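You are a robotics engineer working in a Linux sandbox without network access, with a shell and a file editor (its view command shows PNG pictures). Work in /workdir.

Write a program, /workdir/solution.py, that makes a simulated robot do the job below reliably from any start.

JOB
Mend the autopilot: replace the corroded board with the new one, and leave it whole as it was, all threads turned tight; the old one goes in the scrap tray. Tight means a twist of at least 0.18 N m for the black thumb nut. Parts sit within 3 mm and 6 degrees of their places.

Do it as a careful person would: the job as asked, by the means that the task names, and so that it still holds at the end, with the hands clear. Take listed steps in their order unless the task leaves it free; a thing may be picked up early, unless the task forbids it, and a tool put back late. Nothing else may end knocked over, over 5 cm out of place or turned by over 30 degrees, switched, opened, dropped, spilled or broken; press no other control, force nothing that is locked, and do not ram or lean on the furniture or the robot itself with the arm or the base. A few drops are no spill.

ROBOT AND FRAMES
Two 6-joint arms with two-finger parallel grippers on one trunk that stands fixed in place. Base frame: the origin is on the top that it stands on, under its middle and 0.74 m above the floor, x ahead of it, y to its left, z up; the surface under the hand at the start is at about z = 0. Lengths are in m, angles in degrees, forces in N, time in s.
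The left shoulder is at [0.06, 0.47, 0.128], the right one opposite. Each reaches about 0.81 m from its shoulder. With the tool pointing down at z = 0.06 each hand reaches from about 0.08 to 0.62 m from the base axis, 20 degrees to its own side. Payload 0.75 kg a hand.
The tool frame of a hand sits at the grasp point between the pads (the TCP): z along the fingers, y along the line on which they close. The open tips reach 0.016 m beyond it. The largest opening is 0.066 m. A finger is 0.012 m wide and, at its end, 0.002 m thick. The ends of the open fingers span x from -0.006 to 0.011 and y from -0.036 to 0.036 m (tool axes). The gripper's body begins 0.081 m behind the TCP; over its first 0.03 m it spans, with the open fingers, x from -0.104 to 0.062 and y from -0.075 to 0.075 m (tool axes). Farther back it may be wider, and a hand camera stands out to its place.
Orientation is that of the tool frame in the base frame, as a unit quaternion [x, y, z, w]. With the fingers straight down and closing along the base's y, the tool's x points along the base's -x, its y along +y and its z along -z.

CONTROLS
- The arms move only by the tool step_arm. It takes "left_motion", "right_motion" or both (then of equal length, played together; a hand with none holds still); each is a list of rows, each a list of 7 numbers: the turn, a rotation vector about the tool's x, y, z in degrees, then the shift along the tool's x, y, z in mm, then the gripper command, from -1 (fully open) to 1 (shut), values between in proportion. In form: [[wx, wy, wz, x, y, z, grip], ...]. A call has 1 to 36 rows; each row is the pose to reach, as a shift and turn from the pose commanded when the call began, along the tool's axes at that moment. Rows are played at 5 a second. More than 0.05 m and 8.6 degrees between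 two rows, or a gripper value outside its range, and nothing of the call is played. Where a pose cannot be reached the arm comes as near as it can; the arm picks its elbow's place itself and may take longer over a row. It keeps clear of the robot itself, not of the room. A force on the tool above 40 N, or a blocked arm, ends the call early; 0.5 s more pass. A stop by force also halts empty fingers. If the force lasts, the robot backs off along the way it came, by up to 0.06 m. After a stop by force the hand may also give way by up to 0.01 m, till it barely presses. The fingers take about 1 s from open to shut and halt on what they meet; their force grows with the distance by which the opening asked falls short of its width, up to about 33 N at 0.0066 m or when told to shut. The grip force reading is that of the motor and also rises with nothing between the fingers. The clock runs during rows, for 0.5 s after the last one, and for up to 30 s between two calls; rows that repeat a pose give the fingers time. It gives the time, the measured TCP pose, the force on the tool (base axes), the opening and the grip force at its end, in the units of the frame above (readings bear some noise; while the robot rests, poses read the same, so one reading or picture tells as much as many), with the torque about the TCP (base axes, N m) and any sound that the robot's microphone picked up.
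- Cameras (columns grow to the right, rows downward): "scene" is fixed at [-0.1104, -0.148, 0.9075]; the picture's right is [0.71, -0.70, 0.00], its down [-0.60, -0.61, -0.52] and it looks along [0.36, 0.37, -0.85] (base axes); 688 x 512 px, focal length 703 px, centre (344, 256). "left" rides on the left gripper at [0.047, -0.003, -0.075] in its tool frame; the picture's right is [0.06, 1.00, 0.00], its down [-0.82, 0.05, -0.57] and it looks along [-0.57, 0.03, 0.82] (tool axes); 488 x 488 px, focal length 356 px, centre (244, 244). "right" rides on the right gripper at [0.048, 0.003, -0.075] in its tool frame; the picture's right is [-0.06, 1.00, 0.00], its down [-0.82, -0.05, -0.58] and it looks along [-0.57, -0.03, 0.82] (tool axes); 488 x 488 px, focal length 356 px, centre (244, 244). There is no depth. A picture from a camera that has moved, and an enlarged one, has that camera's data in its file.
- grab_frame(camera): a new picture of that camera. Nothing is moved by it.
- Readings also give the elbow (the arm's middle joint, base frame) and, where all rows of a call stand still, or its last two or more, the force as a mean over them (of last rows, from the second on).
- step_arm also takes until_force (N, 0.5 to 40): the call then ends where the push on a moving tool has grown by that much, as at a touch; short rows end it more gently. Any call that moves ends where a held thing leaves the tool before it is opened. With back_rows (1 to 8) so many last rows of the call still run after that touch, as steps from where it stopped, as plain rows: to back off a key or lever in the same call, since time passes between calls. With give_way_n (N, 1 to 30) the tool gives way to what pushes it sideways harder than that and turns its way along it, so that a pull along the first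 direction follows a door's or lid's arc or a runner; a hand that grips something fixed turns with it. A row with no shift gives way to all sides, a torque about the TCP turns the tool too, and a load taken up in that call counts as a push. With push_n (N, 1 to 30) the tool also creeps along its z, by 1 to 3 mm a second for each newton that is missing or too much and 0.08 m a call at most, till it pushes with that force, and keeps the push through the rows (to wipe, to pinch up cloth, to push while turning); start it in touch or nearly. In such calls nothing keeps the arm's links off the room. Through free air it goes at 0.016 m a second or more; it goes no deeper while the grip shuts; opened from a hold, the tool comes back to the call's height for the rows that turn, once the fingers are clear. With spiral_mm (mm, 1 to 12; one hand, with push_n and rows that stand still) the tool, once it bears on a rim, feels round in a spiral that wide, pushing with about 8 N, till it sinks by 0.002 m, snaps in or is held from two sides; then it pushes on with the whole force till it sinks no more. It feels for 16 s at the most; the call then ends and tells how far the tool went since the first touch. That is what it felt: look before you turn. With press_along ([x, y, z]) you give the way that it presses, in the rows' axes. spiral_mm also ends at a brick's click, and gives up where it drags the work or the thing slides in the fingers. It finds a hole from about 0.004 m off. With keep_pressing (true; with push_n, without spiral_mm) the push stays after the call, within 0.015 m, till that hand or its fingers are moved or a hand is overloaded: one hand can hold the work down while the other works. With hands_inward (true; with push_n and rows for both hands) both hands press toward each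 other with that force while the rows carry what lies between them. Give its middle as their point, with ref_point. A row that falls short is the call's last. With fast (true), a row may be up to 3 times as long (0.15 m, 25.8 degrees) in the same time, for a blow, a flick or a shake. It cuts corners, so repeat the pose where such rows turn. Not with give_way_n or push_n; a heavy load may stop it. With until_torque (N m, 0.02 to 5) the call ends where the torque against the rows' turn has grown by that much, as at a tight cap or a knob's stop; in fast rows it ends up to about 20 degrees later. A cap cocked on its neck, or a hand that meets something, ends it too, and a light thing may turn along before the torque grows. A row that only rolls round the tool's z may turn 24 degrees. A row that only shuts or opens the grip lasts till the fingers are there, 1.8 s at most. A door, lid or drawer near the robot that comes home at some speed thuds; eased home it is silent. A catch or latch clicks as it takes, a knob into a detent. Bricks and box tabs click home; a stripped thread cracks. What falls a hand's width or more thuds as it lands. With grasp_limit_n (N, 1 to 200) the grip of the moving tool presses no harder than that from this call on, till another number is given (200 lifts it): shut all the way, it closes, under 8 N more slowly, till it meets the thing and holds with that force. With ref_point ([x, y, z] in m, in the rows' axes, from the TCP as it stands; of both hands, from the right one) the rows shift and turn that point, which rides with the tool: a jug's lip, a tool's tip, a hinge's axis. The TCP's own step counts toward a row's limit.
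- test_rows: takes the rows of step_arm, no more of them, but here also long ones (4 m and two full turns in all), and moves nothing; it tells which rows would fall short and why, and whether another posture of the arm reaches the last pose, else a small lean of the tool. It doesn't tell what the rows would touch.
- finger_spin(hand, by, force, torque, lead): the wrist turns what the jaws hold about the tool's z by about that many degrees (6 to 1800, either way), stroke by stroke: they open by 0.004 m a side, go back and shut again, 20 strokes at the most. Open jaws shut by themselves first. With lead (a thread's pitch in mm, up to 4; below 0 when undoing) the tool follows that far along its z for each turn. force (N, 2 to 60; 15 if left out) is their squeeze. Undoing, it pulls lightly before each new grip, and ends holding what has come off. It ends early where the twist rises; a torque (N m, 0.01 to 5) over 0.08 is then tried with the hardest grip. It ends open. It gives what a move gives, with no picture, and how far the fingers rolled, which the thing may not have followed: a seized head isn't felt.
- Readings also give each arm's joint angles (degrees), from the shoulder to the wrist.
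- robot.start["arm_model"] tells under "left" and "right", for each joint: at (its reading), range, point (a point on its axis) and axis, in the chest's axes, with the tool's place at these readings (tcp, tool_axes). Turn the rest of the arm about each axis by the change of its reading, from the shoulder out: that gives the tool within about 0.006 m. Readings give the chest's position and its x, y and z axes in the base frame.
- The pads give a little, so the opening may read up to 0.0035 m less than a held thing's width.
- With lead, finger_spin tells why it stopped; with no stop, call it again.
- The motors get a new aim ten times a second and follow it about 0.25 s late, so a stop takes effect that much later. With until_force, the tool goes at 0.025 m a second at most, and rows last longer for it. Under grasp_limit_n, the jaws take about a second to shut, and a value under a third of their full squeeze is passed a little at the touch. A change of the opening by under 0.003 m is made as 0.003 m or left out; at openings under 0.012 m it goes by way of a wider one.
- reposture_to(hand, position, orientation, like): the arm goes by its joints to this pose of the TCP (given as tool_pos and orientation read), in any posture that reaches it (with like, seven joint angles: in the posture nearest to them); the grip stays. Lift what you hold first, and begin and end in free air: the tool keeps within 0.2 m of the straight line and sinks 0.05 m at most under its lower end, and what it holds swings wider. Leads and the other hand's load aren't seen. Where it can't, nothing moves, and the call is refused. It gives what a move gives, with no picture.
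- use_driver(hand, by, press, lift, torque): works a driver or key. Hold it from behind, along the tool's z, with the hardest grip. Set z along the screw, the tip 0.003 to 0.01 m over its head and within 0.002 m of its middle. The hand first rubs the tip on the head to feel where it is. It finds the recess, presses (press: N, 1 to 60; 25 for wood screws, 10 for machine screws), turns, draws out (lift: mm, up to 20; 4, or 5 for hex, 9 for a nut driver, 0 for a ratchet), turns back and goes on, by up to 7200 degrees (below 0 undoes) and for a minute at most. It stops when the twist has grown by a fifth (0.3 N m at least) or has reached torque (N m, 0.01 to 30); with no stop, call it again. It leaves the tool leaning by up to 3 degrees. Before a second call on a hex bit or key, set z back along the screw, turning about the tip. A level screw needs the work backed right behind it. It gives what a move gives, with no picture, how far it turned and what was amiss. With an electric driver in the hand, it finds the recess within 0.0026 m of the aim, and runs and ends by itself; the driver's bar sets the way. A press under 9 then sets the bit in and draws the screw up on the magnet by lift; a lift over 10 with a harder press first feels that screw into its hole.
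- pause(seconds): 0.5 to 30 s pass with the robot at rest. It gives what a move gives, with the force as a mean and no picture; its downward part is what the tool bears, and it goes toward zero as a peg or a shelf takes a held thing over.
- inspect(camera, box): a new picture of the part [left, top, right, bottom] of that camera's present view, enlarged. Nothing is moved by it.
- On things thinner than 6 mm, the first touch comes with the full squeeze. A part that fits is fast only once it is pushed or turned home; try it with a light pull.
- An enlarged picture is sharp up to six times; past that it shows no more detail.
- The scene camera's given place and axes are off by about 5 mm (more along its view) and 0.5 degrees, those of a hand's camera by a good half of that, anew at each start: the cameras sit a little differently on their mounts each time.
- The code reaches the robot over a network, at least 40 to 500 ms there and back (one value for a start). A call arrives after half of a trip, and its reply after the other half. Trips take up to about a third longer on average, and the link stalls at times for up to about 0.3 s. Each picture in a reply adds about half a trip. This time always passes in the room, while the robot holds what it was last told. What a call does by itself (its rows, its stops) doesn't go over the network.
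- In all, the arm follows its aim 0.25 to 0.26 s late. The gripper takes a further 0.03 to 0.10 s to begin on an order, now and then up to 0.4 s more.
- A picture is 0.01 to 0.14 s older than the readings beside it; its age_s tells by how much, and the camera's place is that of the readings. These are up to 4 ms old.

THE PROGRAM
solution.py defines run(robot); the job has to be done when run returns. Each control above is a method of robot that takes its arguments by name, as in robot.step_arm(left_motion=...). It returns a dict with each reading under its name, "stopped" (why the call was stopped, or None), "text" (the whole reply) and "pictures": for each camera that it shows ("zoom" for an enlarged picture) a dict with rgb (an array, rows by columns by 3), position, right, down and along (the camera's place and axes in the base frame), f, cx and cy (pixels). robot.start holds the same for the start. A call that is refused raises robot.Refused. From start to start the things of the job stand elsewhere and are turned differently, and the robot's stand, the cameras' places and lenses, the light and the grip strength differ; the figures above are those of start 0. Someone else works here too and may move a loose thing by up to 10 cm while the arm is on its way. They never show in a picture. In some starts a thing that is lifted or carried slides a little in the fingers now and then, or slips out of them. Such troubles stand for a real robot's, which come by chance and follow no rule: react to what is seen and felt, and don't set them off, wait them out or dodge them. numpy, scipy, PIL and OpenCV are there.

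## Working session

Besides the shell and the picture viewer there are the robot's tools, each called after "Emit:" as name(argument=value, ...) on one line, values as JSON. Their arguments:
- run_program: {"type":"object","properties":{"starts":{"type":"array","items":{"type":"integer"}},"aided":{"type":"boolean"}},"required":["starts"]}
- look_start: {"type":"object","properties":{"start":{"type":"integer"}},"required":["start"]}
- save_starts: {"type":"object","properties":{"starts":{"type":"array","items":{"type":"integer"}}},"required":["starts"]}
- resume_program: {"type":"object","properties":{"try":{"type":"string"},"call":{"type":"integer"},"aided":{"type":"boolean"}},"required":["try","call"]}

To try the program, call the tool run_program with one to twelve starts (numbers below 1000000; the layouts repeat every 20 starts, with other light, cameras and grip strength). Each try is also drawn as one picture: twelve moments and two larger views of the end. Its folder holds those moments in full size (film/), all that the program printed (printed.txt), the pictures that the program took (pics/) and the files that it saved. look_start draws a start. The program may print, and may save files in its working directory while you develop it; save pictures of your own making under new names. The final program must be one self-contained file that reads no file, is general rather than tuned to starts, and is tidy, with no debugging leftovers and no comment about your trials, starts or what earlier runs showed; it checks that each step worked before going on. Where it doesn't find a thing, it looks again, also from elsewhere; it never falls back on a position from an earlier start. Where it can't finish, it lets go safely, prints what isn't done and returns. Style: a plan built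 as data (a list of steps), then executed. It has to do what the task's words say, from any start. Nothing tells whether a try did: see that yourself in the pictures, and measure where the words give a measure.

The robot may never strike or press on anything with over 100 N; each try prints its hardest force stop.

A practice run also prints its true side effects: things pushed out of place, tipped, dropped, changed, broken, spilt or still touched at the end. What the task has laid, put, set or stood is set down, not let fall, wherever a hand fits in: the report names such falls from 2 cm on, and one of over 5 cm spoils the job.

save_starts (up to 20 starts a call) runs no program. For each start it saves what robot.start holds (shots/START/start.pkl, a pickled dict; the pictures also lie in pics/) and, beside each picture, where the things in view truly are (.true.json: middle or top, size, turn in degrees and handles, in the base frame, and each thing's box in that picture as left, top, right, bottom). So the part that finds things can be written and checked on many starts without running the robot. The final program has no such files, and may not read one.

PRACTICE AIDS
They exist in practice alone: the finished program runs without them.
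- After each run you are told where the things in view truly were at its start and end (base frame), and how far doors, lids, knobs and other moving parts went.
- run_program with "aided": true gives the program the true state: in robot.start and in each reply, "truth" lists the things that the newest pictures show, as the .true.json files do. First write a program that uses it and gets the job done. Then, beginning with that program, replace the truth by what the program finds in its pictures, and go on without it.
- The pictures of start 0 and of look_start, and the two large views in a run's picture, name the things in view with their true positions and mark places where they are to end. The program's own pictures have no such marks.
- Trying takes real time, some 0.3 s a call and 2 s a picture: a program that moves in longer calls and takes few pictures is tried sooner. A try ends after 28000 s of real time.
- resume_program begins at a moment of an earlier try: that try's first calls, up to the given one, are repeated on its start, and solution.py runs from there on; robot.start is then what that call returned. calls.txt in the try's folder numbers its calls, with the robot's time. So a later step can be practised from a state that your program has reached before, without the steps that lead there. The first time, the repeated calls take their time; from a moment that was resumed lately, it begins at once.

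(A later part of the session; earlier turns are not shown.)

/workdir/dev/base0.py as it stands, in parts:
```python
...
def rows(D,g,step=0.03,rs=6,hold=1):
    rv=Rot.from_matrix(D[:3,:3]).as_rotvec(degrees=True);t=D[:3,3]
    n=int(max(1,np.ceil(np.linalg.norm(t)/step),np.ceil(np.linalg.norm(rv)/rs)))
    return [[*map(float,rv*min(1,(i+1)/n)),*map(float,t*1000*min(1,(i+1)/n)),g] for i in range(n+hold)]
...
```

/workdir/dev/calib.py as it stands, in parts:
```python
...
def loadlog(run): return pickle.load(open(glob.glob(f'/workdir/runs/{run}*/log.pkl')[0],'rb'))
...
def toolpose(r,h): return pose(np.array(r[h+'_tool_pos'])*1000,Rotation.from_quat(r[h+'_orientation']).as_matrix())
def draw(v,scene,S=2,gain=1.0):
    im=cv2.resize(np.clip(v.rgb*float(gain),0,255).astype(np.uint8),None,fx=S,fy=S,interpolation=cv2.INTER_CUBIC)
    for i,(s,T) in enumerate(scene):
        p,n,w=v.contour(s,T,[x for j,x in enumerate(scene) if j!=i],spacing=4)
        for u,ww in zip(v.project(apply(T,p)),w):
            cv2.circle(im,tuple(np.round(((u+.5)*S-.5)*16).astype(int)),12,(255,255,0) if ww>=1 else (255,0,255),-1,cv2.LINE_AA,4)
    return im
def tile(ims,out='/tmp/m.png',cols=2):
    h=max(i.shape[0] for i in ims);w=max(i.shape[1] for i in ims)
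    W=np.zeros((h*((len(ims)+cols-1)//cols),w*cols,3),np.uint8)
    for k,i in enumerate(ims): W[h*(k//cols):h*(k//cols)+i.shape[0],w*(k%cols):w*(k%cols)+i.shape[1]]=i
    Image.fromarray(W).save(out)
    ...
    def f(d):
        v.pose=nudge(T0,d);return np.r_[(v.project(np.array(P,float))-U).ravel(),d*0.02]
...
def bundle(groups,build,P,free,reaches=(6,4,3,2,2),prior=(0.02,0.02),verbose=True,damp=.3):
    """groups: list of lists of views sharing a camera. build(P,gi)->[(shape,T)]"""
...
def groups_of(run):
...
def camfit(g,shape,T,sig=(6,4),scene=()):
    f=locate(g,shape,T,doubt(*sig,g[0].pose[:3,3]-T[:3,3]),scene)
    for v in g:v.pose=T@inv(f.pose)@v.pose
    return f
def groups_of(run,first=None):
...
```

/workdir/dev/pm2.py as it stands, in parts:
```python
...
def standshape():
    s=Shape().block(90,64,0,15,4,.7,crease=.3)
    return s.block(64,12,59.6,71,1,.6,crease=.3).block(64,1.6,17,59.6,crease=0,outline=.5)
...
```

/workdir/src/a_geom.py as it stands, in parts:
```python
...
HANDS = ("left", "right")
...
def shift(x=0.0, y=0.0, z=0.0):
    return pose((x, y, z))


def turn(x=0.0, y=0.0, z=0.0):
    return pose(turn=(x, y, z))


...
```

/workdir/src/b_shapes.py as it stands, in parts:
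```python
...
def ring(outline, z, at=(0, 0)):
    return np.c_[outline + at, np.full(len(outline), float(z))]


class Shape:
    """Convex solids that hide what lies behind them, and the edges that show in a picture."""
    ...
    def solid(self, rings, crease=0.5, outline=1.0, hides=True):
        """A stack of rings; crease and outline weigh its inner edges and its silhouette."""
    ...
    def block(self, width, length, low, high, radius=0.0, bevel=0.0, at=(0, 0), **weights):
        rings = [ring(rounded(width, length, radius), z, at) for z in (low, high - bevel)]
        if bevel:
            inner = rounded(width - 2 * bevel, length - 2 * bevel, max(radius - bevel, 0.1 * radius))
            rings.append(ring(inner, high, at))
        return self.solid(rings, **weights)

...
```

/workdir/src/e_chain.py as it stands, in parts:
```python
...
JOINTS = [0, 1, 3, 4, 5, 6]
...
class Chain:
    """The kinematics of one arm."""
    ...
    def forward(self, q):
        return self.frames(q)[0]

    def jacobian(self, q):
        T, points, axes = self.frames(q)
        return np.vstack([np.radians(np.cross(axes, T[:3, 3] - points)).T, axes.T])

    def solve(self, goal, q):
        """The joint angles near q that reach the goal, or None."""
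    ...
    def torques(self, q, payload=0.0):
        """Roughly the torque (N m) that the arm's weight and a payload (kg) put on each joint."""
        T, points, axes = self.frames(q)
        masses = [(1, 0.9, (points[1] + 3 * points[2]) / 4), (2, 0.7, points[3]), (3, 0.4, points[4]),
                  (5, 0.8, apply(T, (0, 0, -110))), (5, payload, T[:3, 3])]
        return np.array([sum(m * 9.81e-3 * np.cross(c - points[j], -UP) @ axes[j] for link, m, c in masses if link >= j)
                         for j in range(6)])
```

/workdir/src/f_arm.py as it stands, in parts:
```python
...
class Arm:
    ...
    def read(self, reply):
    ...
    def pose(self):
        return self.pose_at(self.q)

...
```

Emit:
resume_program(try="014_start3", call=378, aided=true)

```text
start 3: the program ran to its end; ended at 912 s after 33 calls; force stops 0; side effects: pilot cover is still touched; picture: runs/015_start3/film.png
truly, at the start (base frame, m): autopilot cover middle [0.31, 0.0, 0.07], turned -90.0 degrees; new board middle [0.175, -0.212, 0.038], turned -115.0 degrees; black thumb nut middle [0.31, 0.076, 0.112], turned -90.0 degrees; black thumb nut middle [0.31, -0.076, 0.112], turned -90.0 degrees; scrap tray top [0.153, 0.261, 0.004], turned -97.0 degrees; board stand middle [0.175, -0.212, 0.008], turned -115.0 degrees; scrap tray middle [0.153, 0.261, 0.018], turned -97.0 degrees; leaflet middle [0.572, -0.051, 0.133], turned -89.0 degrees
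truly, at the end (base frame, m): autopilot cover middle [0.31, -0.001, 0.07], turned -90.0 degrees; black thumb nut middle [0.31, 0.076, 0.112], turned 13.0 degrees; black thumb nut middle [0.199, -0.119, 0.008], turned -140.0 degrees; corroded board middle [0.155, 0.269, 0.037], turned -89.0 degrees; scrap tray top [0.153, 0.261, 0.004], turned -97.0 degrees; board stand middle [0.175, -0.213, 0.008], turned -115.0 degrees; scrap tray middle [0.153, 0.261, 0.018], turned -97.0 degrees; leaflet middle [0.572, -0.051, 0.133], turned -89.0 degrees
  860.0 [309.32  75.52 124.84] 159.9 [-1.8  1.7  4.3] [0.02, 0.01, 0.09] 26.7 [([0.31, 0.076, 0.114], 124.0, 0)] []
CHECKPOINT k0 call 383
  863.8 [309.53  75.46 124.06] -159.5 [-0.3  0.3  3.9] [0.15, -0.14, 0.09] 26.7 [([0.31, 0.076, 0.113], 164.0, 0)] []
  873.4 [309.43  75.79 123.69] 158.8 [-1.2  0.8  4. ] [-0.04, -0.07, -0.01] 26.7 [([0.31, 0.076, 0.113], 164.0, 0)] []
CHECKPOINT k1 call 389
  879.1 [309.53  75.46 122.86] -160.5 [ 0.7 -1.1  4.2] [0.25, -0.12, 0.11] 26.7 [([0.31, 0.076, 0.112], -155.0, 0)] []
  888.8 [309.53  75.11 126.45] 159.2 [ 3.1 -6.2 -0.3] [0.11, -0.07, 0.03] 26.1 [([0.31, 0.076, 0.112], -155.0, 0)] []
CHECKPOINT k2 call 395
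  891.4 [309.53  75.94 125.94] 8.6 [1.2 0.2 1. ] [-0.18, 0.05, -0.35] 26.1 [([0.31, 0.076, 0.112], 52.0, 0)] ['stopped in row 9 (left hand): the torque grew by the amount asked; the commanded pose is now the measured one']
  899.6 [309.42  75.12 119.84] 159.9 [-0.9 -1.8 10.6] [0.24, -0.16, 0.09] 26.1 [([0.31, 0.076, 0.112], 52.0, 0)] []
CHECKPOINT touch call 401
  900.6 [309.41  75.44 119.92] 155.6 [ 0.2 -0.7 11. ] [0.22, -0.25, 0.43] 26.1 [([0.31, 0.076, 0.112], 50.0, 0)] []
  901.7 [309.42  75.64 119.93] 150.6 [-0.5 -0.4 10.9] [0.09, -0.18, 0.45] 26.1 [([0.31, 0.076, 0.112], 45.0, 0)] []
  902.8 [309.42  75.84 119.94] 146.1 [-0.4 -0.7 10.5] [0.08, -0.19, 0.43] 26.1 [([0.31, 0.076, 0.112], 42.0, 0)] []
  903.9 [309.52  76.04 119.95] 141.1 [-4.4  3.2  8.9] [-0.01, -0.29, 0.49] 26.1 [([0.31, 0.076, 0.112], 37.0, 0)] []
  905.0 [309.62  76.06 119.93] 135.8 [-2.8  3.7  6.7] [-0.07, -0.38, 0.5] 26.1 [([0.31, 0.076, 0.112], 32.0, 0)] []
  906.0 [309.63  76.07 119.92] 130.9 [-5.1  4.5  5.8] [-0.1, -0.26, 0.55] 26.1 [([0.31, 0.076, 0.112], 28.0, 0)] []
  907.1 [309.73  76.07 119.93] 126.1 [-1.3  0.6  7.2] [0.03, -0.17, 0.54] 26.1 [([0.31, 0.076, 0.112], 23.0, 0)] []
  908.3 [309.74  76.07 119.93] 121.2 [-1.7 -0.2  7.7] [0.06, -0.1, 0.56] 26.1 [([0.31, 0.076, 0.112], 18.0, 0)] []
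  909.4 [309.85  76.09 119.91] 116.2 [-1.1  0.4  9.4] [0.06, -0.07, 0.67] 26.1 [([0.31, 0.076, 0.112], 14.0, 0)] []
  911.5 [310.55  76.08 120.13] 115.6 [ 1.7 -1.5  1.1] [0.01, 0.05, -0.06] 38.0 [([0.31, 0.076, 0.112], 13.0, 0)] []
```

```bash
cd /workdir; cut -c1-250 runs/015_start3/printed.txt | head -50
```

```text
  860.0 [309.32  75.52 124.84] 159.9 [-1.8  1.7  4.3] [0.02, 0.01, 0.09] 26.7 [([0.31, 0.076, 0.114], 124.0, 0)] []
CHECKPOINT k0 call 383
  863.8 [309.53  75.46 124.06] -159.5 [-0.3  0.3  3.9] [0.15, -0.14, 0.09] 26.7 [([0.31, 0.076, 0.113], 164.0, 0)] []
  873.4 [309.43  75.79 123.69] 158.8 [-1.2  0.8  4. ] [-0.04, -0.07, -0.01] 26.7 [([0.31, 0.076, 0.113], 164.0, 0)] []
CHECKPOINT k1 call 389
  879.1 [309.53  75.46 122.86] -160.5 [ 0.7 -1.1  4.2] [0.25, -0.12, 0.11] 26.7 [([0.31, 0.076, 0.112], -155.0, 0)] []
  888.8 [309.53  75.11 126.45] 159.2 [ 3.1 -6.2 -0.3] [0.11, -0.07, 0.03] 26.1 [([0.31, 0.076, 0.112], -155.0, 0)] []
CHECKPOINT k2 call 395
  891.4 [309.53  75.94 125.94] 8.6 [1.2 0.2 1. ] [-0.18, 0.05, -0.35] 26.1 [([0.31, 0.076, 0.112], 52.0, 0)] ['stopped in row 9 (left hand): the torque grew by the amount asked; the commanded pose is now the measured one']
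  899.6 [309.42  75.12 119.84] 159.9 [-0.9 -1.8 10.6] [0.24, -0.16, 0.09] 26.1 [([0.31, 0.076, 0.112], 52.0, 0)] []
CHECKPOINT touch call 401
  900.6 [309.41  75.44 119.92] 155.6 [ 0.2 -0.7 11. ] [0.22, -0.25, 0.43] 26.1 [([0.31, 0.076, 0.112], 50.0, 0)] []
  901.7 [309.42  75.64 119.93] 150.6 [-0.5 -0.4 10.9] [0.09, -0.18, 0.45] 26.1 [([0.31, 0.076, 0.112], 45.0, 0)] []
  902.8 [309.42  75.84 119.94] 146.1 [-0.4 -0.7 10.5] [0.08, -0.19, 0.43] 26.1 [([0.31, 0.076, 0.112], 42.0, 0)] []
  903.9 [309.52  76.04 119.95] 141.1 [-4.4  3.2  8.9] [-0.01, -0.29, 0.49] 26.1 [([0.31, 0.076, 0.112], 37.0, 0)] []
  905.0 [309.62  76.06 119.93] 135.8 [-2.8  3.7  6.7] [-0.07, -0.38, 0.5] 26.1 [([0.31, 0.076, 0.112], 32.0, 0)] []
  906.0 [309.63  76.07 119.92] 130.9 [-5.1  4.5  5.8] [-0.1, -0.26, 0.55] 26.1 [([0.31, 0.076, 0.112], 28.0, 0)] []
  907.1 [309.73  76.07 119.93] 126.1 [-1.3  0.6  7.2] [0.03, -0.17, 0.54] 26.1 [([0.31, 0.076, 0.112], 23.0, 0)] []
  908.3 [309.74  76.07 119.93] 121.2 [-1.7 -0.2  7.7] [0.06, -0.1, 0.56] 26.1 [([0.31, 0.076, 0.112], 18.0, 0)] []
  909.4 [309.85  76.09 119.91] 116.2 [-1.1  0.4  9.4] [0.06, -0.07, 0.67] 26.1 [([0.31, 0.076, 0.112], 14.0, 0)] []
  911.5 [310.55  76.08 120.13] 115.6 [ 1.7 -1.5  1.1] [0.01, 0.05, -0.06] 38.0 [([0.31, 0.076, 0.112], 13.0, 0)] []
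```

```bash
cd /workdir; cat > /tmp/t.py <<'EOF'
exec(open('/workdir/dev/calib.py').read())
L=loadlog('015');S=loadlog('008')[0][2];ch=Chain(S,'left')
for i,(n,k,r) in enumerate(L[:26]):
    T=toolpose(r,'left');rows=k.get('left_motion',[[0]*7])
    w=np.r_[r['left_ft_force'],r['left_torque']];q=np.array(r['left_joint angles'])[JOINTS];J=ch.jacobian(q)
    tau=np.degrees(J[:3]).T@w[:3]/1000+J[3:].T@w[3:]
    print(i,len(rows),np.array(rows[-1]),T[:3,3].round(1),q,'tau',tau,(r['stopped'] or '')[:20])
EOF
python3 /tmp/t.py
```

```text
0 1 [0 0 0 0 0 0 0] [310.3  77.7 122.4] [56.9 23.2 78.1  1.5 79.3 93.2] tau [ 0.29 -0.6  -0.39 -0.01 -0.   -0.16] stopped in row 8 (le
1 1 [ 0.    0.    0.    0.    0.    0.   -0.15] [311.1  78.  122.2] [56.9 23.2 78.1  1.3 79.2 93.6] tau [-0.1  -0.25 -0.83 -0.02 -0.46 -0.02] 
2 3 [  0.     0.   -66.48   0.     0.     0.    -0.15] [310.2  77.4 122.5] [ 56.9  23.2  78.1   1.5  79.2 159.4] tau [ 0.11  0.24  0.15 -0.07  0.04 -0.09] 
3 4 [  0.75   2.01  -0.03   2.46   0.36 -24.27  -0.15] [311.2  77.1 136.4] [ 56.9  22.3  76.7   1.4  80.7 160.1] tau [-0.01  1.78  1.13 -0.04 -0.06 -0.08] 
4 4 [-0.89 -2.41  0.82 -4.18  1.74 24.95 -0.15] [310.9  77.6 128.1] [ 56.9  22.8  77.5   1.3  79.9 160.1] tau [-0.05 -0.89 -0.55  0.02  0.07  0.08] 
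5 1 [0. 0. 0. 0. 0. 0. 1.] [309.1  77.2 127.2] [ 56.9  22.9  77.5   1.6  79.9 159.9] tau [ 0.19 -1.98 -0.63  0.15  0.51  0.09] 
6 14 [  0.   0. 320.   0.   0.   0.   1.] [309.3  77.2 126.4] [  57.    22.9   77.7    1.3   79.8 -159.5] tau [-0.05 -1.76 -0.99 -0.14  0.14  0.09] 
7 1 [ 0.    0.    0.    0.    0.    0.   -0.15] [309.1  76.5 124.9] [  57.1   22.9   78.     1.5   79.3 -159.9] tau [ 0.48 -0.59 -1.15  0.2  -0.56  0.06] 
8 14 [   0.      0.   -319.9     0.      0.      0.     -0.15] [308.9  77.5 124.5] [ 57.1  22.9  78.    1.3  79.5 159.2] tau [ 0.16 -0.23 -0.46  0.05 -0.24 -0.06] 
9 4 [  0.56   1.87   0.97   2.32   0.2  -19.53  -0.15] [308.8  77.5 132.1] [ 57.   22.4  77.3   1.4  80.4 159.1] tau [-0.44  1.17  0.45 -0.12 -0.16  0.04] 
10 4 [-0.76 -1.97 -0.08 -3.43  0.12 20.8  -0.15] [308.8  77.2 126.5] [ 57.1  22.6  78.1   1.4  79.3 158.8] tau [ 0.03 -1.33 -1.02  0.07 -0.09 -0.01] 
11 1 [0. 0. 0. 0. 0. 0. 1.] [309.2  77.5 126. ] [ 57.   22.7  78.1   1.3  79.3 158.8] tau [ 0.28 -1.93 -0.91  0.09  0.2  -0.01] 
12 14 [  0.   0. 320.   0.   0.   0.   1.] [309.3  77.2 125.2] [  57.    22.9   77.9    1.4   79.5 -160.5] tau [-0.11 -1.81 -1.42 -0.19 -0.12  0.11] 
13 1 [ 0.    0.    0.    0.    0.    0.   -0.15] [308.7  77.5 123.4] [  57.    23.    78.1    1.5   79.4 -161.1] tau [-0.27 -0.89 -1.37 -0.08 -0.56  0.09] 
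14 14 [   0.      0.   -321.14    0.      0.      0.     -0.15] [308.3  78.3 122.9] [ 57.   23.   78.1   1.5  79.6 159.2] tau [-0.2  -0.14  0.84 -0.11  0.65 -0.04] 
15 4 [  0.65   1.83   0.38   2.59  -1.06 -20.42  -0.15] [308.9  77.8 130.9] [ 57.   22.7  77.1   1.4  80.7 159.6] tau [-0.14  1.78  1.04 -0.05 -0.13 -0.02] 
16 4 [-0.2  -0.57  0.59 -3.    0.42  8.79 -0.15] [309.3  76.8 128.8] [ 57.   22.7  77.6   1.5  79.8 159.1] tau [ 0.23 -0.24 -2.11  0.14 -1.49  0.1 ] 
17 1 [0. 0. 0. 0. 0. 0. 1.] [309.3  76.8 128.8] [ 57.   22.7  77.6   1.5  79.8 159.1] tau [ 0.3   0.2  -1.6   0.05 -1.32  0.03] 
18 14 [  0.   0. 320.   0.   0.   0.   1.] [309.2  77.5 128.3] [57.  22.6 77.7  1.4 79.9  8.6] tau [-0.17 -0.59 -0.54 -0.14 -0.21 -0.35] stopped in row 9 (le
19 1 [ 0.    0.    0.    0.    0.    0.   -0.15] [309.5  76.8 128.5] [57.  22.6 77.7  1.5 79.7  9.3] tau [-0.02 -0.39 -1.26 -0.11 -0.74 -0.1 ] 
20 7 [   0.      0.   -150.64    0.      0.      0.     -0.15] [309.1  77.  128.4] [ 57.   22.6  77.7   1.6  79.7 159.5] tau [-0.04 -0.13 -0.14 -0.12 -0.07 -0.08] 
21 4 [ 0.25  0.46 -0.49  3.05 -1.55 -7.39 -0.15] [309.8  76.7 133.6] [ 57.   22.6  76.7   1.5  80.8 160.5] tau [ 0.44  1.14  2.19  0.05  1.1  -0.09] 
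22 4 [-0.81 -2.22  1.33 -4.62  0.44 22.87 -0.15] [309.5  77.3 122.3] [ 57.   23.6  77.4   1.4  80.  160.1] tau [ 0.28 -3.67 -1.96  0.16  0.26  0.14] 
23 1 [0. 0. 0. 0. 0. 0. 1.] [309.2  76.8 122.2] [ 57.1  23.5  77.5   1.3  79.9 159.8] tau [ 0.71 -4.83 -3.24  0.15 -0.06  0.1 ] 
24 1 [0. 0. 5. 0. 0. 0. 1.] [309.2  77.1 122.3] [ 57.   23.5  77.6   1.4  79.9 155.6] tau [-0.33 -5.07 -3.33 -0.15 -0.06  0.44] 
25 1 [0. 0. 5. 0. 0. 0. 1.] [309.2  77.3 122.3] [ 57.   23.5  77.6   1.4  79.9 150.7] tau [-0.15 -5.09 -3.21  0.07 -0.01  0.45] 
```

```bash
cd /workdir; cat > /tmp/t.py <<'EOF'
exec(open('/workdir/dev/calib.py').read())
def data(runs,first):
    S=loadlog(first)[0][2];out={}
    for h in HANDS:
        ch=Chain(S,h);D=[]
        def state(r):
            q=ch.solve(toolpose(r,h),np.array(r[h+'_joint angles'])[JOINTS])
            if q is None: return None
            w=np.r_[r[h+'_ft_force'],r[h+'_torque']];J=ch.jacobian(q)
            return q,np.degrees(J[:3]).T@w[:3]/1000+J[3:].T@w[3:],ch.torques(q)
        for run in runs:
            L=loadlog(run);last=L[0][2]
            for n,k,r in L[1:]:
                if 'left_tool_pos' not in r: continue
                if n=='step_arm' and h+'_motion' in k and not r['stopped'] and not last.get('stopped') and 'reach' not in r['text'] and not any(x in k for x in('push_n','give_way_n')):
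                    a,b=state(last),state(r);row=k[h+'_motion'][-1]
                    if a is not None and b is not None and abs(row[2])<90:
                        aim0=a[0]-np.array([0,.12,.12,.7,.7,0])*a[2]+a[1]*np.array([.4,.35,.35,.3,.3,2])
                        aim1=ch.solve(ch.forward(aim0)@pose(row[3:6],row[:3]),b[0])
                        if aim1 is not None: D.append((aim1-aim0-(b[0]-a[0]),b[1]-a[1],b[2]-a[2],b[1],b[0]-a[0]))
                last=r
        out[h]=np.array(D)
    return out
for runs,first in ((['010','011','012','013','014','015'],'008'),(['002'],'002'),(['003'],'003'),(['004'],'004'),(['005'],'005')):
  try: o=data(runs,first)
  except Exception as e: print(runs,e);continue
  for h,D in o.items():
    if len(D)<10: continue
    print(runs,h,len(D))
    for j in range(6):
        y=D[:,0,j];X=np.c_[D[:,1,j],D[:,2,j]];w=np.ones(len(y))
        for _ in range(10):
            c=np.linalg.lstsq(X*w[:,None],y*w,rcond=None)[0];e=y-X@c;w=1/np.sqrt(1+(e/.3)**2)
        mv=np.abs(D[:,4,j])>1
        print(' j',j,'coef',c,'raw %.2f res %.2f (mad %.2f)'%(y.std(),e.std(),1.48*np.median(abs(e))),'fric %.2f +- %.2f'%(np.median((D[:,3,j]*np.sign(D[:,4,j]))[mv]),1.48*np.median(abs((D[:,3,j]*np.sign(D[:,4,j]))[mv]-np.median((D[:,3,j]*np.sign(D[:,4,j]))[mv])))) if mv.any() else '')
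EOF
python3 /tmp/t.py
```

```text
['010', '011', '012', '013', '014', '015'] left 167
 j 0 coef [-0.07  0.  ] raw 0.22 res 0.22 (mad 0.10) fric -0.19 +- 0.27
 j 1 coef [-0.07 -0.02] raw 0.59 res 0.54 (mad 0.21) fric -0.28 +- 1.16
 j 2 coef [-0.2  -0.19] raw 0.56 res 0.46 (mad 0.30) fric -1.23 +- 0.80
 j 3 coef [-0.04 -0.75] raw 0.27 res 0.27 (mad 0.14) fric 0.19 +- 0.14
 j 4 coef [-0.02 -0.89] raw 0.37 res 0.36 (mad 0.26) fric 0.14 +- 0.40
 j 5 coef [  -2.45 -900.14] raw 0.38 res 0.32 (mad 0.26) fric -0.09 +- 0.03
['010', '011', '012', '013', '014', '015'] right 105
 j 0 coef [-0.07  0.  ] raw 0.27 res 0.27 (mad 0.14) fric -0.17 +- 0.32
 j 1 coef [-0.09  0.  ] raw 0.56 res 0.54 (mad 0.30) fric 0.07 +- 1.20
 j 2 coef [-0.19 -0.46] raw 0.66 res 0.50 (mad 0.32) fric -1.35 +- 0.93
 j 3 coef [0.09 0.52] raw 0.29 res 0.29 (mad 0.18) fric 0.10 +- 0.21
 j 4 coef [-0.04 -1.16] raw 0.43 res 0.43 (mad 0.30) fric 0.13 +- 0.92
 j 5 coef [  -3.6 7995.8] raw 0.43 res 0.35 (mad 0.24) fric -0.08 +- 0.01
['002'] list index out of range
['003'] left 144
 j 0 coef [-0.07  0.  ] raw 0.11 res 0.11 (mad 0.09) 
 j 1 coef [ 0.07 -1.37] raw 0.17 res 0.17 (mad 0.15) 
 j 2 coef [-0.09  7.2 ] raw 0.23 res 0.21 (mad 0.21) 
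 j 3 coef [ 0.1  30.99] raw 0.15 res 0.12 (mad 0.06) 
 j 4 coef [-0.05 23.46] raw 0.21 res 0.19 (mad 0.16) fric 1.17 +- 0.63
 j 5 coef [    -0.79 -21887.64] raw 0.18 res 0.18 (mad 0.17) 
['004'] left 11
 j 0 coef [-0.91  0.  ] raw 0.34 res 0.18 (mad 0.23) fric -0.20 +- 0.08
 j 1 coef [0.33 0.18] raw 0.57 res 0.52 (mad 0.14) fric 0.12 +- 0.60
 j 2 coef [-0.02 -2.55] raw 0.51 res 0.45 (mad 0.15) fric -1.77 +- 0.40
 j 3 coef [ 0.45 -1.92] raw 0.22 res 0.18 (mad 0.11) fric 0.00 +- 0.04
 j 4 coef [-0.01  1.35] raw 0.31 res 0.34 (mad 0.09) fric 0.70 +- 1.05
 j 5 coef [  -1.93 -786.13] raw 0.31 res 0.22 (mad 0.23) fric -0.08 +- 0.02
['005'] left 44
 j 0 coef [-0.01  0.  ] raw 0.15 res 0.15 (mad 0.18) fric -0.02 +- 0.14
 j 1 coef [-0.23  0.43] raw 0.25 res 0.23 (mad 0.22) 
 j 2 coef [-0.03 -0.45] raw 0.25 res 0.25 (mad 0.26) 
 j 3 coef [0.1  8.62] raw 0.17 res 0.16 (mad 0.14) fric -0.00 +- 0.00
 j 4 coef [-0.17  7.95] raw 0.24 res 0.22 (mad 0.16) fric -0.26 +- 0.00
 j 5 coef [   -2.43 -1021.45] raw 0.21 res 0.18 (mad 0.14) fric -0.09 +- 0.00
['005'] right 44
 j 0 coef [0.02 0.  ] raw 0.17 res 0.17 (mad 0.15) fric -0.28 +- 0.00
 j 1 coef [-0.15 -4.16] raw 0.29 res 0.24 (mad 0.21) 
 j 2 coef [ 0.06 -4.8 ] raw 0.28 res 0.29 (mad 0.27) fric -0.99 +- 0.00
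 j 3 coef [-0.54 15.83] raw 0.20 res 0.18 (mad 0.19) 
 j 4 coef [-0.31  8.48] raw 0.34 res 0.21 (mad 0.17) fric 0.30 +- 0.00
 j 5 coef [   -1.5  16004.51] raw 0.16 res 0.13 (mad 0.13) 
```

```bash
cd /workdir; cat > /tmp/t.py <<'EOF'
exec(open('/workdir/dev/calib.py').read());exec(open('/workdir/dev/pm2.py').read())
G=groups_of('011','008');H=groups_of('012','008');K=groups_of('013','008')
print([(i,g[0].h,g[0].call,len(g)) for i,g in enumerate(H)]);print([(i,g[0].h,g[0].call,len(g)) for i,g in enumerate(K)])
P=dict(h0=54.6,hr=1,hb=.6,p0=12,pl=54,ps=47,pw=8,pb=1.5,sw=90,sl=64,sr=4,sb=.7,sz=15,pt=1.6)
def board(P,z=0,plug=True):
    s=Shape().block(64,12,P['h0']+z,66+z,P['hr'],P['hb'],crease=.3).block(64,P['pt'],P['p0']+z,P['h0']+z,crease=0,outline=.5)
    def o(b): return np.array([[P['pl']/2-b*1.5,P['pw']/2-b],[-P['pl']/2+b*1.5,P['pw']/2-b],[-P['ps']/2+b*.67,-P['pw']/2+b],[P['ps']/2-b*.67,-P['pw']/2+b]])
    if plug: s.solid([ring(o(P['pb']),z),ring(o(0),z+P['pb']),ring(o(0),z+P['p0'])],crease=.3)
    return s
def stand(P): return Shape().block(P['sw'],P['sl'],0,P['sz'],P['sr'],P['sb'],crease=.3)
N=shift(175,-212,0)@turn(z=-25)
use=[G[i] for i in (9,10,11,12,13)]
for g in use:
    g[0].set='n';[setattr(v,'set','n') for v in g];f=camfit(g,standshape(),N);print(f.support,f.count)
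B=shift(202,0,58)
for i in (6,7):
    g=H[i];[setattr(v,'set','b') for v in g];f=camfit(g[::-1],board(P),B);print(f.support,f.count);use.append(g)
B2=shift(310,-1,55)
g=H[4];[setattr(v,'set','c') for v in g];f=camfit(g,board(P),B2);print(f.support,f.count);use.append(g)
def build(P,v): return [(board(P,5),N),(stand(P),N)] if v.set=='n' else [(board(P),B if v.set=='b' else B2)]
bundle(use,build,P,'h0 hr hb p0 pl ps pw pb sw sl sr sb sz pt'.split(),reaches=(8,6,4,3,2))
tile([draw(v,build(P,v),S=1.3,gain=1.3) for v in (use[1][1],use[2][1],use[4][1],use[5][1],use[6][1],use[7][1])],cols=3)
EOF
python3 /tmp/t.py
```

```text
[(0, 'left', 2, 1), (1, 'left', 5, 1), (2, 'left', 12, 1), (3, 'left', 14, 2), (4, 'left', 24, 2), (5, 'left', 27, 1), (6, 'right', 29, 2), (7, 'right', 32, 2), (8, 'left', 36, 1), (9, 'left', 40, 1), (10, 'left', 42, 2), (11, 'right', 45, 3), (12, 'right', 49, 3), (13, 'right', 54, 2), (14, 'right', 59, 1)]
[(0, 'right', 1, 1), (1, 'right', 3, 1), (2, 'right', 11, 2), (3, 'right', 14, 2), (4, 'right', 18, 1), (5, 'right', 20, 1), (6, 'right', 26, 2), (7, 'right', 42, 2), (8, 'right', 47, 1), (9, 'left', 52, 1), (10, 'left', 54, 1), (11, 'left', 60, 1), (12, 'left', 62, 1), (13, 'left', 67, 1), (14, 'left', 79, 1), (15, 'left', 81, 1), (16, 'left', 83, 1), (17, 'left', 87, 1), (18, 'left', 89, 1), (19, 'scene', 91, 1), (20, 'left', 105, 1)]
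0.6952091192854032 816.4535896887774
0.8105652735199103 620.5687734068432
0.8204039706461443 724.49874647761
0.8416119009126352 801.8878191895587
0.794379903320721 491.64172216519415
0.5212586045122161 242.48950281908287
0.5498485075613758 279.1580872889105
0.7489563691916193 388.6334599735313
med [0.43 0.92 0.24 0.46 0.24 0.37 0.19 0.28 0.28 0.35 0.4  0.54 0.75 0.31 0.49 0.36]
h0=54.69(0.01) hr=0.59(0.02) hb=0.13(0.01) p0=12.13(0.01) pl=56.36(0.03) ps=48.11(0.04) pw=8.17(0.01) pb=1.23(0.02) sw=90.74(0.03) sl=64.65(0.02) sr=4.32(0.05) sb=-0.02(0.01) sz=14.12(0.02) pt=1.66(0.01)
```

View /tmp/m.png

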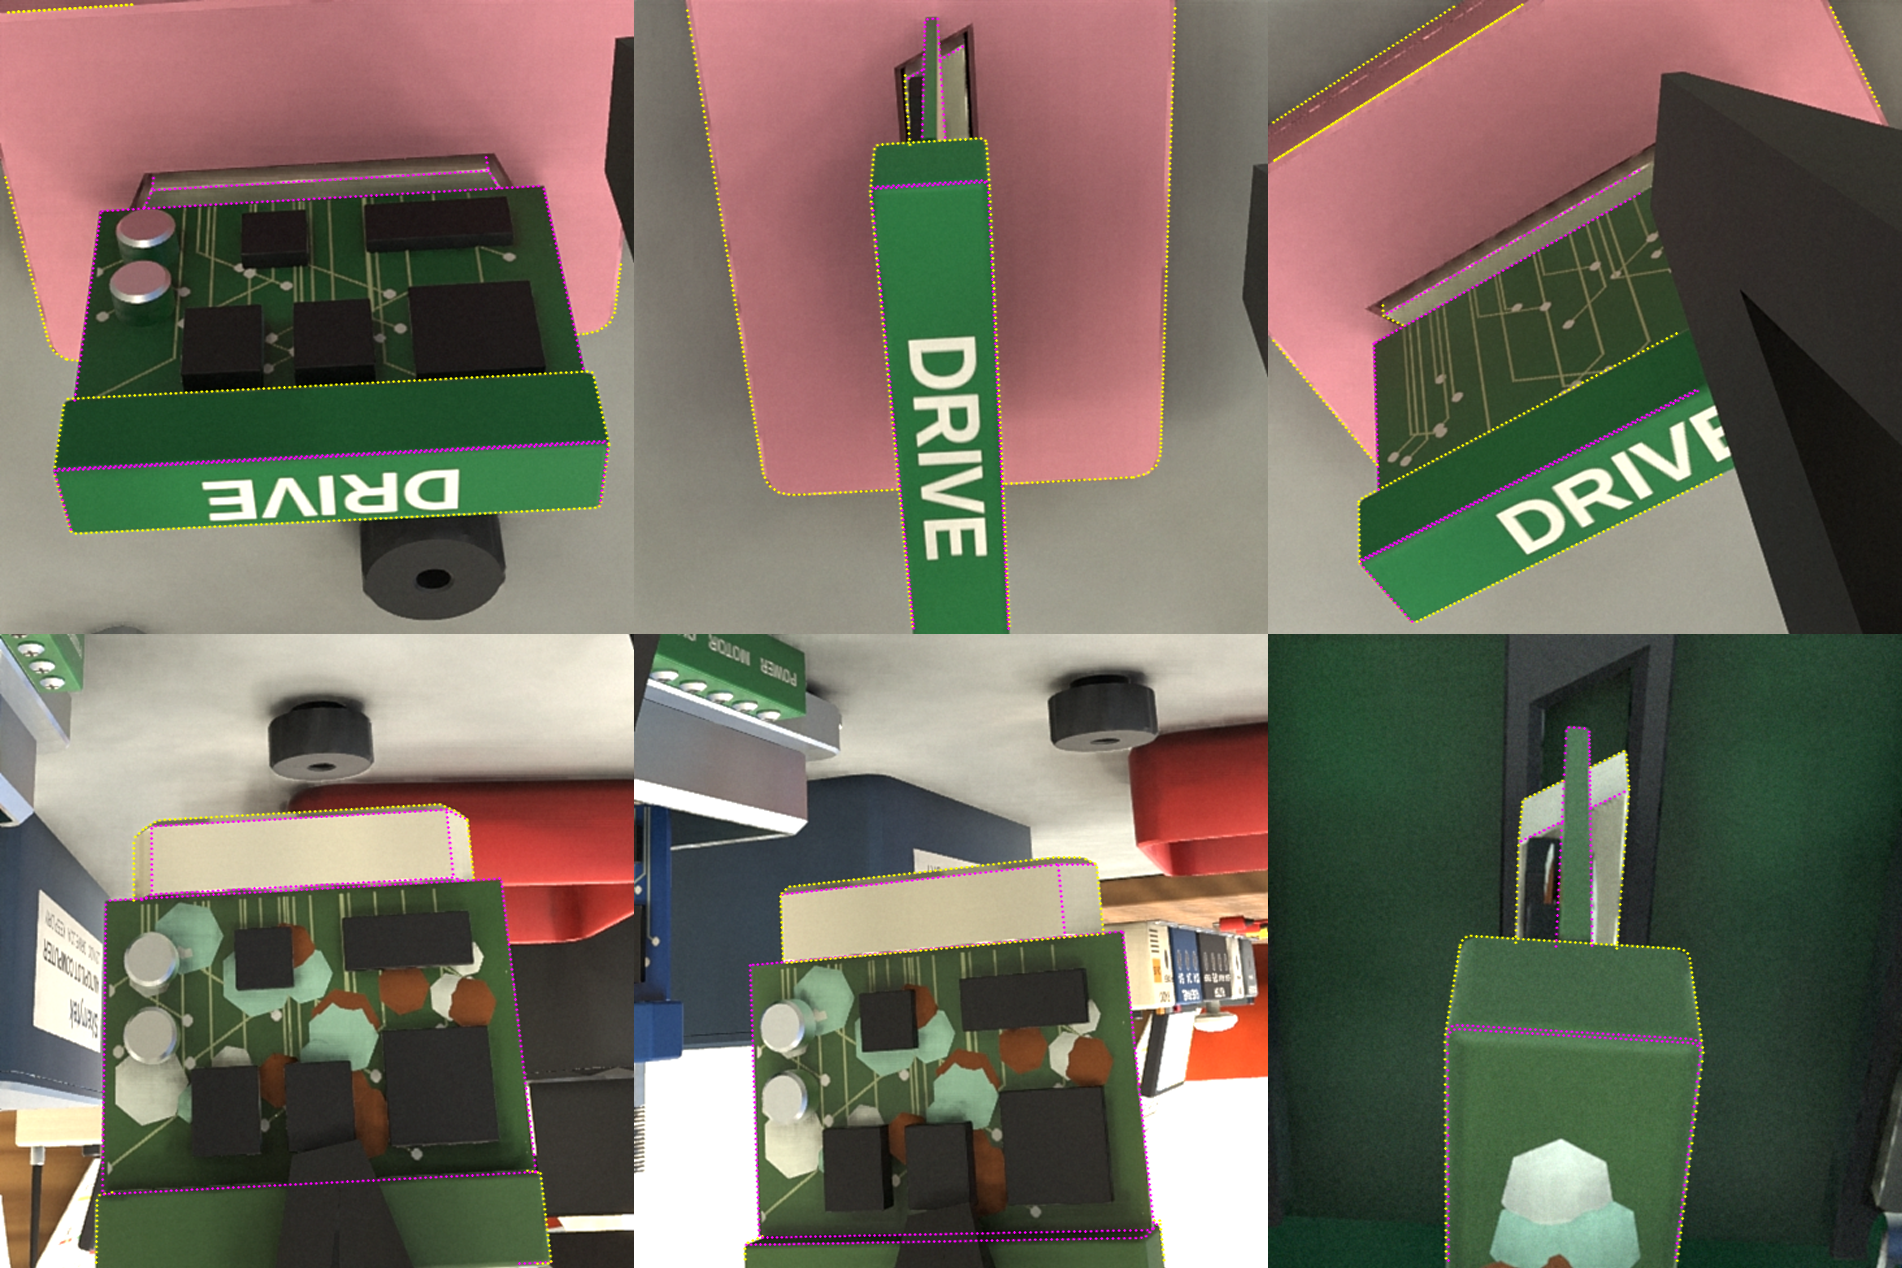

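```bash
cd /workdir; ls; ls src dev; wc -l src/* dev/*.py; cat src/a_geom.py src/b_shapes.py
```

```text
__pycache__
dev
mont.py
pics
runs
shots
solution.py
src
start0
dev:
PA.pkl
PB.pkl
base0.py
calib.py
e1.py
e10.py
e11.py
e2.py
e3.py
e4.py
e5.py
e6.py
e7.py
e8.py
e9.py
kin0.py
mk.sh
pm.py
pm2.py
rec.py

src:
a_geom.py
b_shapes.py
c_view.py
d_models.py
e_chain.py
f_arm.py
   60 src/a_geom.py
   95 src/b_shapes.py
  202 src/c_view.py
   13 src/d_models.py
   59 src/e_chain.py
  241 src/f_arm.py
   30 dev/base0.py
  115 dev/calib.py
   15 dev/e1.py
   37 dev/e10.py
   17 dev/e11.py
   24 dev/e2.py
   32 dev/e3.py
   23 dev/e4.py
   31 dev/e5.py
   59 dev/e6.py
   44 dev/e7.py
   31 dev/e8.py
   51 dev/e9.py
   30 dev/kin0.py
   12 dev/pm.py
   35 dev/pm2.py
   46 dev/rec.py
 1302 total
import cv2
import numpy as np
from scipy.spatial.transform import Rotation

# ---------------------------------------------------------------- geometry (mm, degrees)

HANDS = ("left", "right")
UP = np.array([0.0, 0.0, 1.0])
inv = np.linalg.inv
norm = np.linalg.norm


def unit(v):
    return np.asarray(v, float) / norm(v, axis=-1, keepdims=True)


def pose(place=(0, 0, 0), turn=(0, 0, 0)):
    """A rigid pose from a place and a rotation vector or matrix."""
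    T = np.eye(4)
    T[:3, 3] = place
    T[:3, :3] = turn if np.ndim(turn) == 2 else Rotation.from_rotvec(turn, degrees=True).as_matrix()
    return T


def shift(x=0.0, y=0.0, z=0.0):
    return pose((x, y, z))


def turn(x=0.0, y=0.0, z=0.0):
    return pose(turn=(x, y, z))


def rotvec(T):
    return Rotation.from_matrix(T[:3, :3]).as_rotvec(degrees=True)


def apply(T, points):
    return np.asarray(points, float) @ T[:3, :3].T + T[:3, 3]


def gap(A, B):
    """The shift and the turn, in base axes, that take pose A to pose B."""
    return np.r_[B[:3, 3] - A[:3, 3], rotvec(B @ inv(A))]


def nudge(T, d):
    """Pose T shifted by d[:3] and turned about its own origin by d[3:], in base axes."""
    return pose(T[:3, 3] + d[:3], pose(turn=d[3:])[:3, :3] @ T[:3, :3])


def yaw_of(T):
    return np.degrees(np.arctan2(T[1, 0] - T[0, 1], T[0, 0] + T[1, 1]))


def tilt_of(T):
    return np.degrees(np.arccos(np.clip(T[2, 2], -1, 1)))


def wrap(angle, period=360.0):
    return (angle + period / 2) % period - period / 2


# ---------------------------------------------------------------- shapes

def rounded(width, length, radius, steps=3):
    """The corners of a rectangle with rounded corners, counter-clockwise."""
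    if radius <= 0:
        return np.array([[1, 1], [-1, 1], [-1, -1], [1, -1]]) * [width / 2, length / 2]
    corners = []
    for k, centre in enumerate(rounded(width - 2 * radius, length - 2 * radius, 0)):
        a = (k + np.linspace(0, 1, steps + 1)) * np.pi / 2
        corners.append(centre + radius * np.c_[np.cos(a), np.sin(a)])
    return np.vstack(corners)


def circle(radius, steps=24):
    a = np.arange(steps) * 2 * np.pi / steps
    return radius * np.c_[np.cos(a), np.sin(a)]


def ring(outline, z, at=(0, 0)):
    return np.c_[outline + at, np.full(len(outline), float(z))]


class Shape:
    """Convex solids that hide what lies behind them, and the edges that show in a picture."""

    def __init__(self):
        self.solids = []
        self.edges = np.zeros((0, 4, 3))
        self.crease = np.zeros(0)
        self.outline = np.zeros(0)

    def _add_edges(self, start, end, first, second, crease, outline):
        rows = np.stack(np.broadcast_arrays(start, end, first, second), axis=1)
        self.edges = np.concatenate([self.edges, rows])
        self.crease = np.r_[self.crease, np.broadcast_to(crease, len(rows))]
        self.outline = np.r_[self.outline, np.broadcast_to(outline, len(rows))]

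    def solid(self, rings, crease=0.5, outline=1.0, hides=True):
        """A stack of rings; crease and outline weigh its inner edges and its silhouette."""
        rings = np.array(rings, float)
        after = np.roll(rings, -1, axis=1)
        sides = unit(np.cross(after[:-1] - rings[:-1], rings[1:] - rings[:-1]))
        axis = unit(np.cross(rings[0, 1] - rings[0, 0], rings[0, 2] - rings[0, 1]))
        faces = [-axis, *sides, axis]
        for k in range(len(rings)):
            sharp = np.sum(faces[k] * faces[k + 1], axis=-1) < 0.8
            self._add_edges(rings[k], after[k], faces[k], faces[k + 1], crease * sharp, outline)
        for k, side in enumerate(sides):
            before = np.roll(side, 1, axis=0)
            sharp = np.sum(side * before, axis=-1) < 0.5
            self._add_edges(rings[k], rings[k + 1], side, before, crease * sharp, outline)
        if hides:
            normals = np.vstack([-axis, axis, *sides])
            corners = rings.reshape(-1, 3)
            middle = corners.mean(axis=0)
            self.solids.append((normals, (corners @ normals.T).max(axis=0), middle, norm(corners - middle, axis=1).max()))
        return self

    def block(self, width, length, low, high, radius=0.0, bevel=0.0, at=(0, 0), **weights):
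        rings = [ring(rounded(width, length, radius), z, at) for z in (low, high - bevel)]
        if bevel:
            inner = rounded(width - 2 * bevel, length - 2 * bevel, max(radius - bevel, 0.1 * radius))
            rings.append(ring(inner, high, at))
        return self.solid(rings, **weights)

    def rod(self, radius, low, high, bevel=0.0, at=(0, 0), **weights):
        rings = [ring(circle(radius), z, at) for z in (low, high - bevel)]
        if bevel:
            rings.append(ring(circle(radius - bevel), high, at))
        return self.solid(rings, **weights)

    def mark(self, points, normal, weight=1.0, closed=True):
        """A line drawn on a face: the border of a label, the rim of a hole."""
        points = np.array(points, float)
        ends = np.roll(points, -1, axis=0) if closed else points[1:]
        self._add_edges(points[:len(ends)], ends, normal, normal, weight, 0.0)
        return self

    def hidden(self, eye, points, grow=-0.2):
        """Which points the solids hide from the eye; all in the shape's own frame."""
        out = np.zeros(len(points), bool)
        rays = points - eye
        lengths = norm(rays, axis=1)
        for normals, reach, middle, radius in self.solids:
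            near = np.flatnonzero(~out & (norm(np.cross(middle - eye, rays), axis=1) < (radius + 2) * lengths))
            room = reach + grow - normals @ eye
            slope = rays[near] @ normals.T
            with np.errstate(divide="ignore", invalid="ignore"):
                t = room / slope
            enter = np.where(slope < 0, t, 0.0).max(axis=1)
            leave = np.where(slope >= 0, t, 1.0).min(axis=1)
            out[near] = enter < np.minimum(leave, 1.0)
        return out
```

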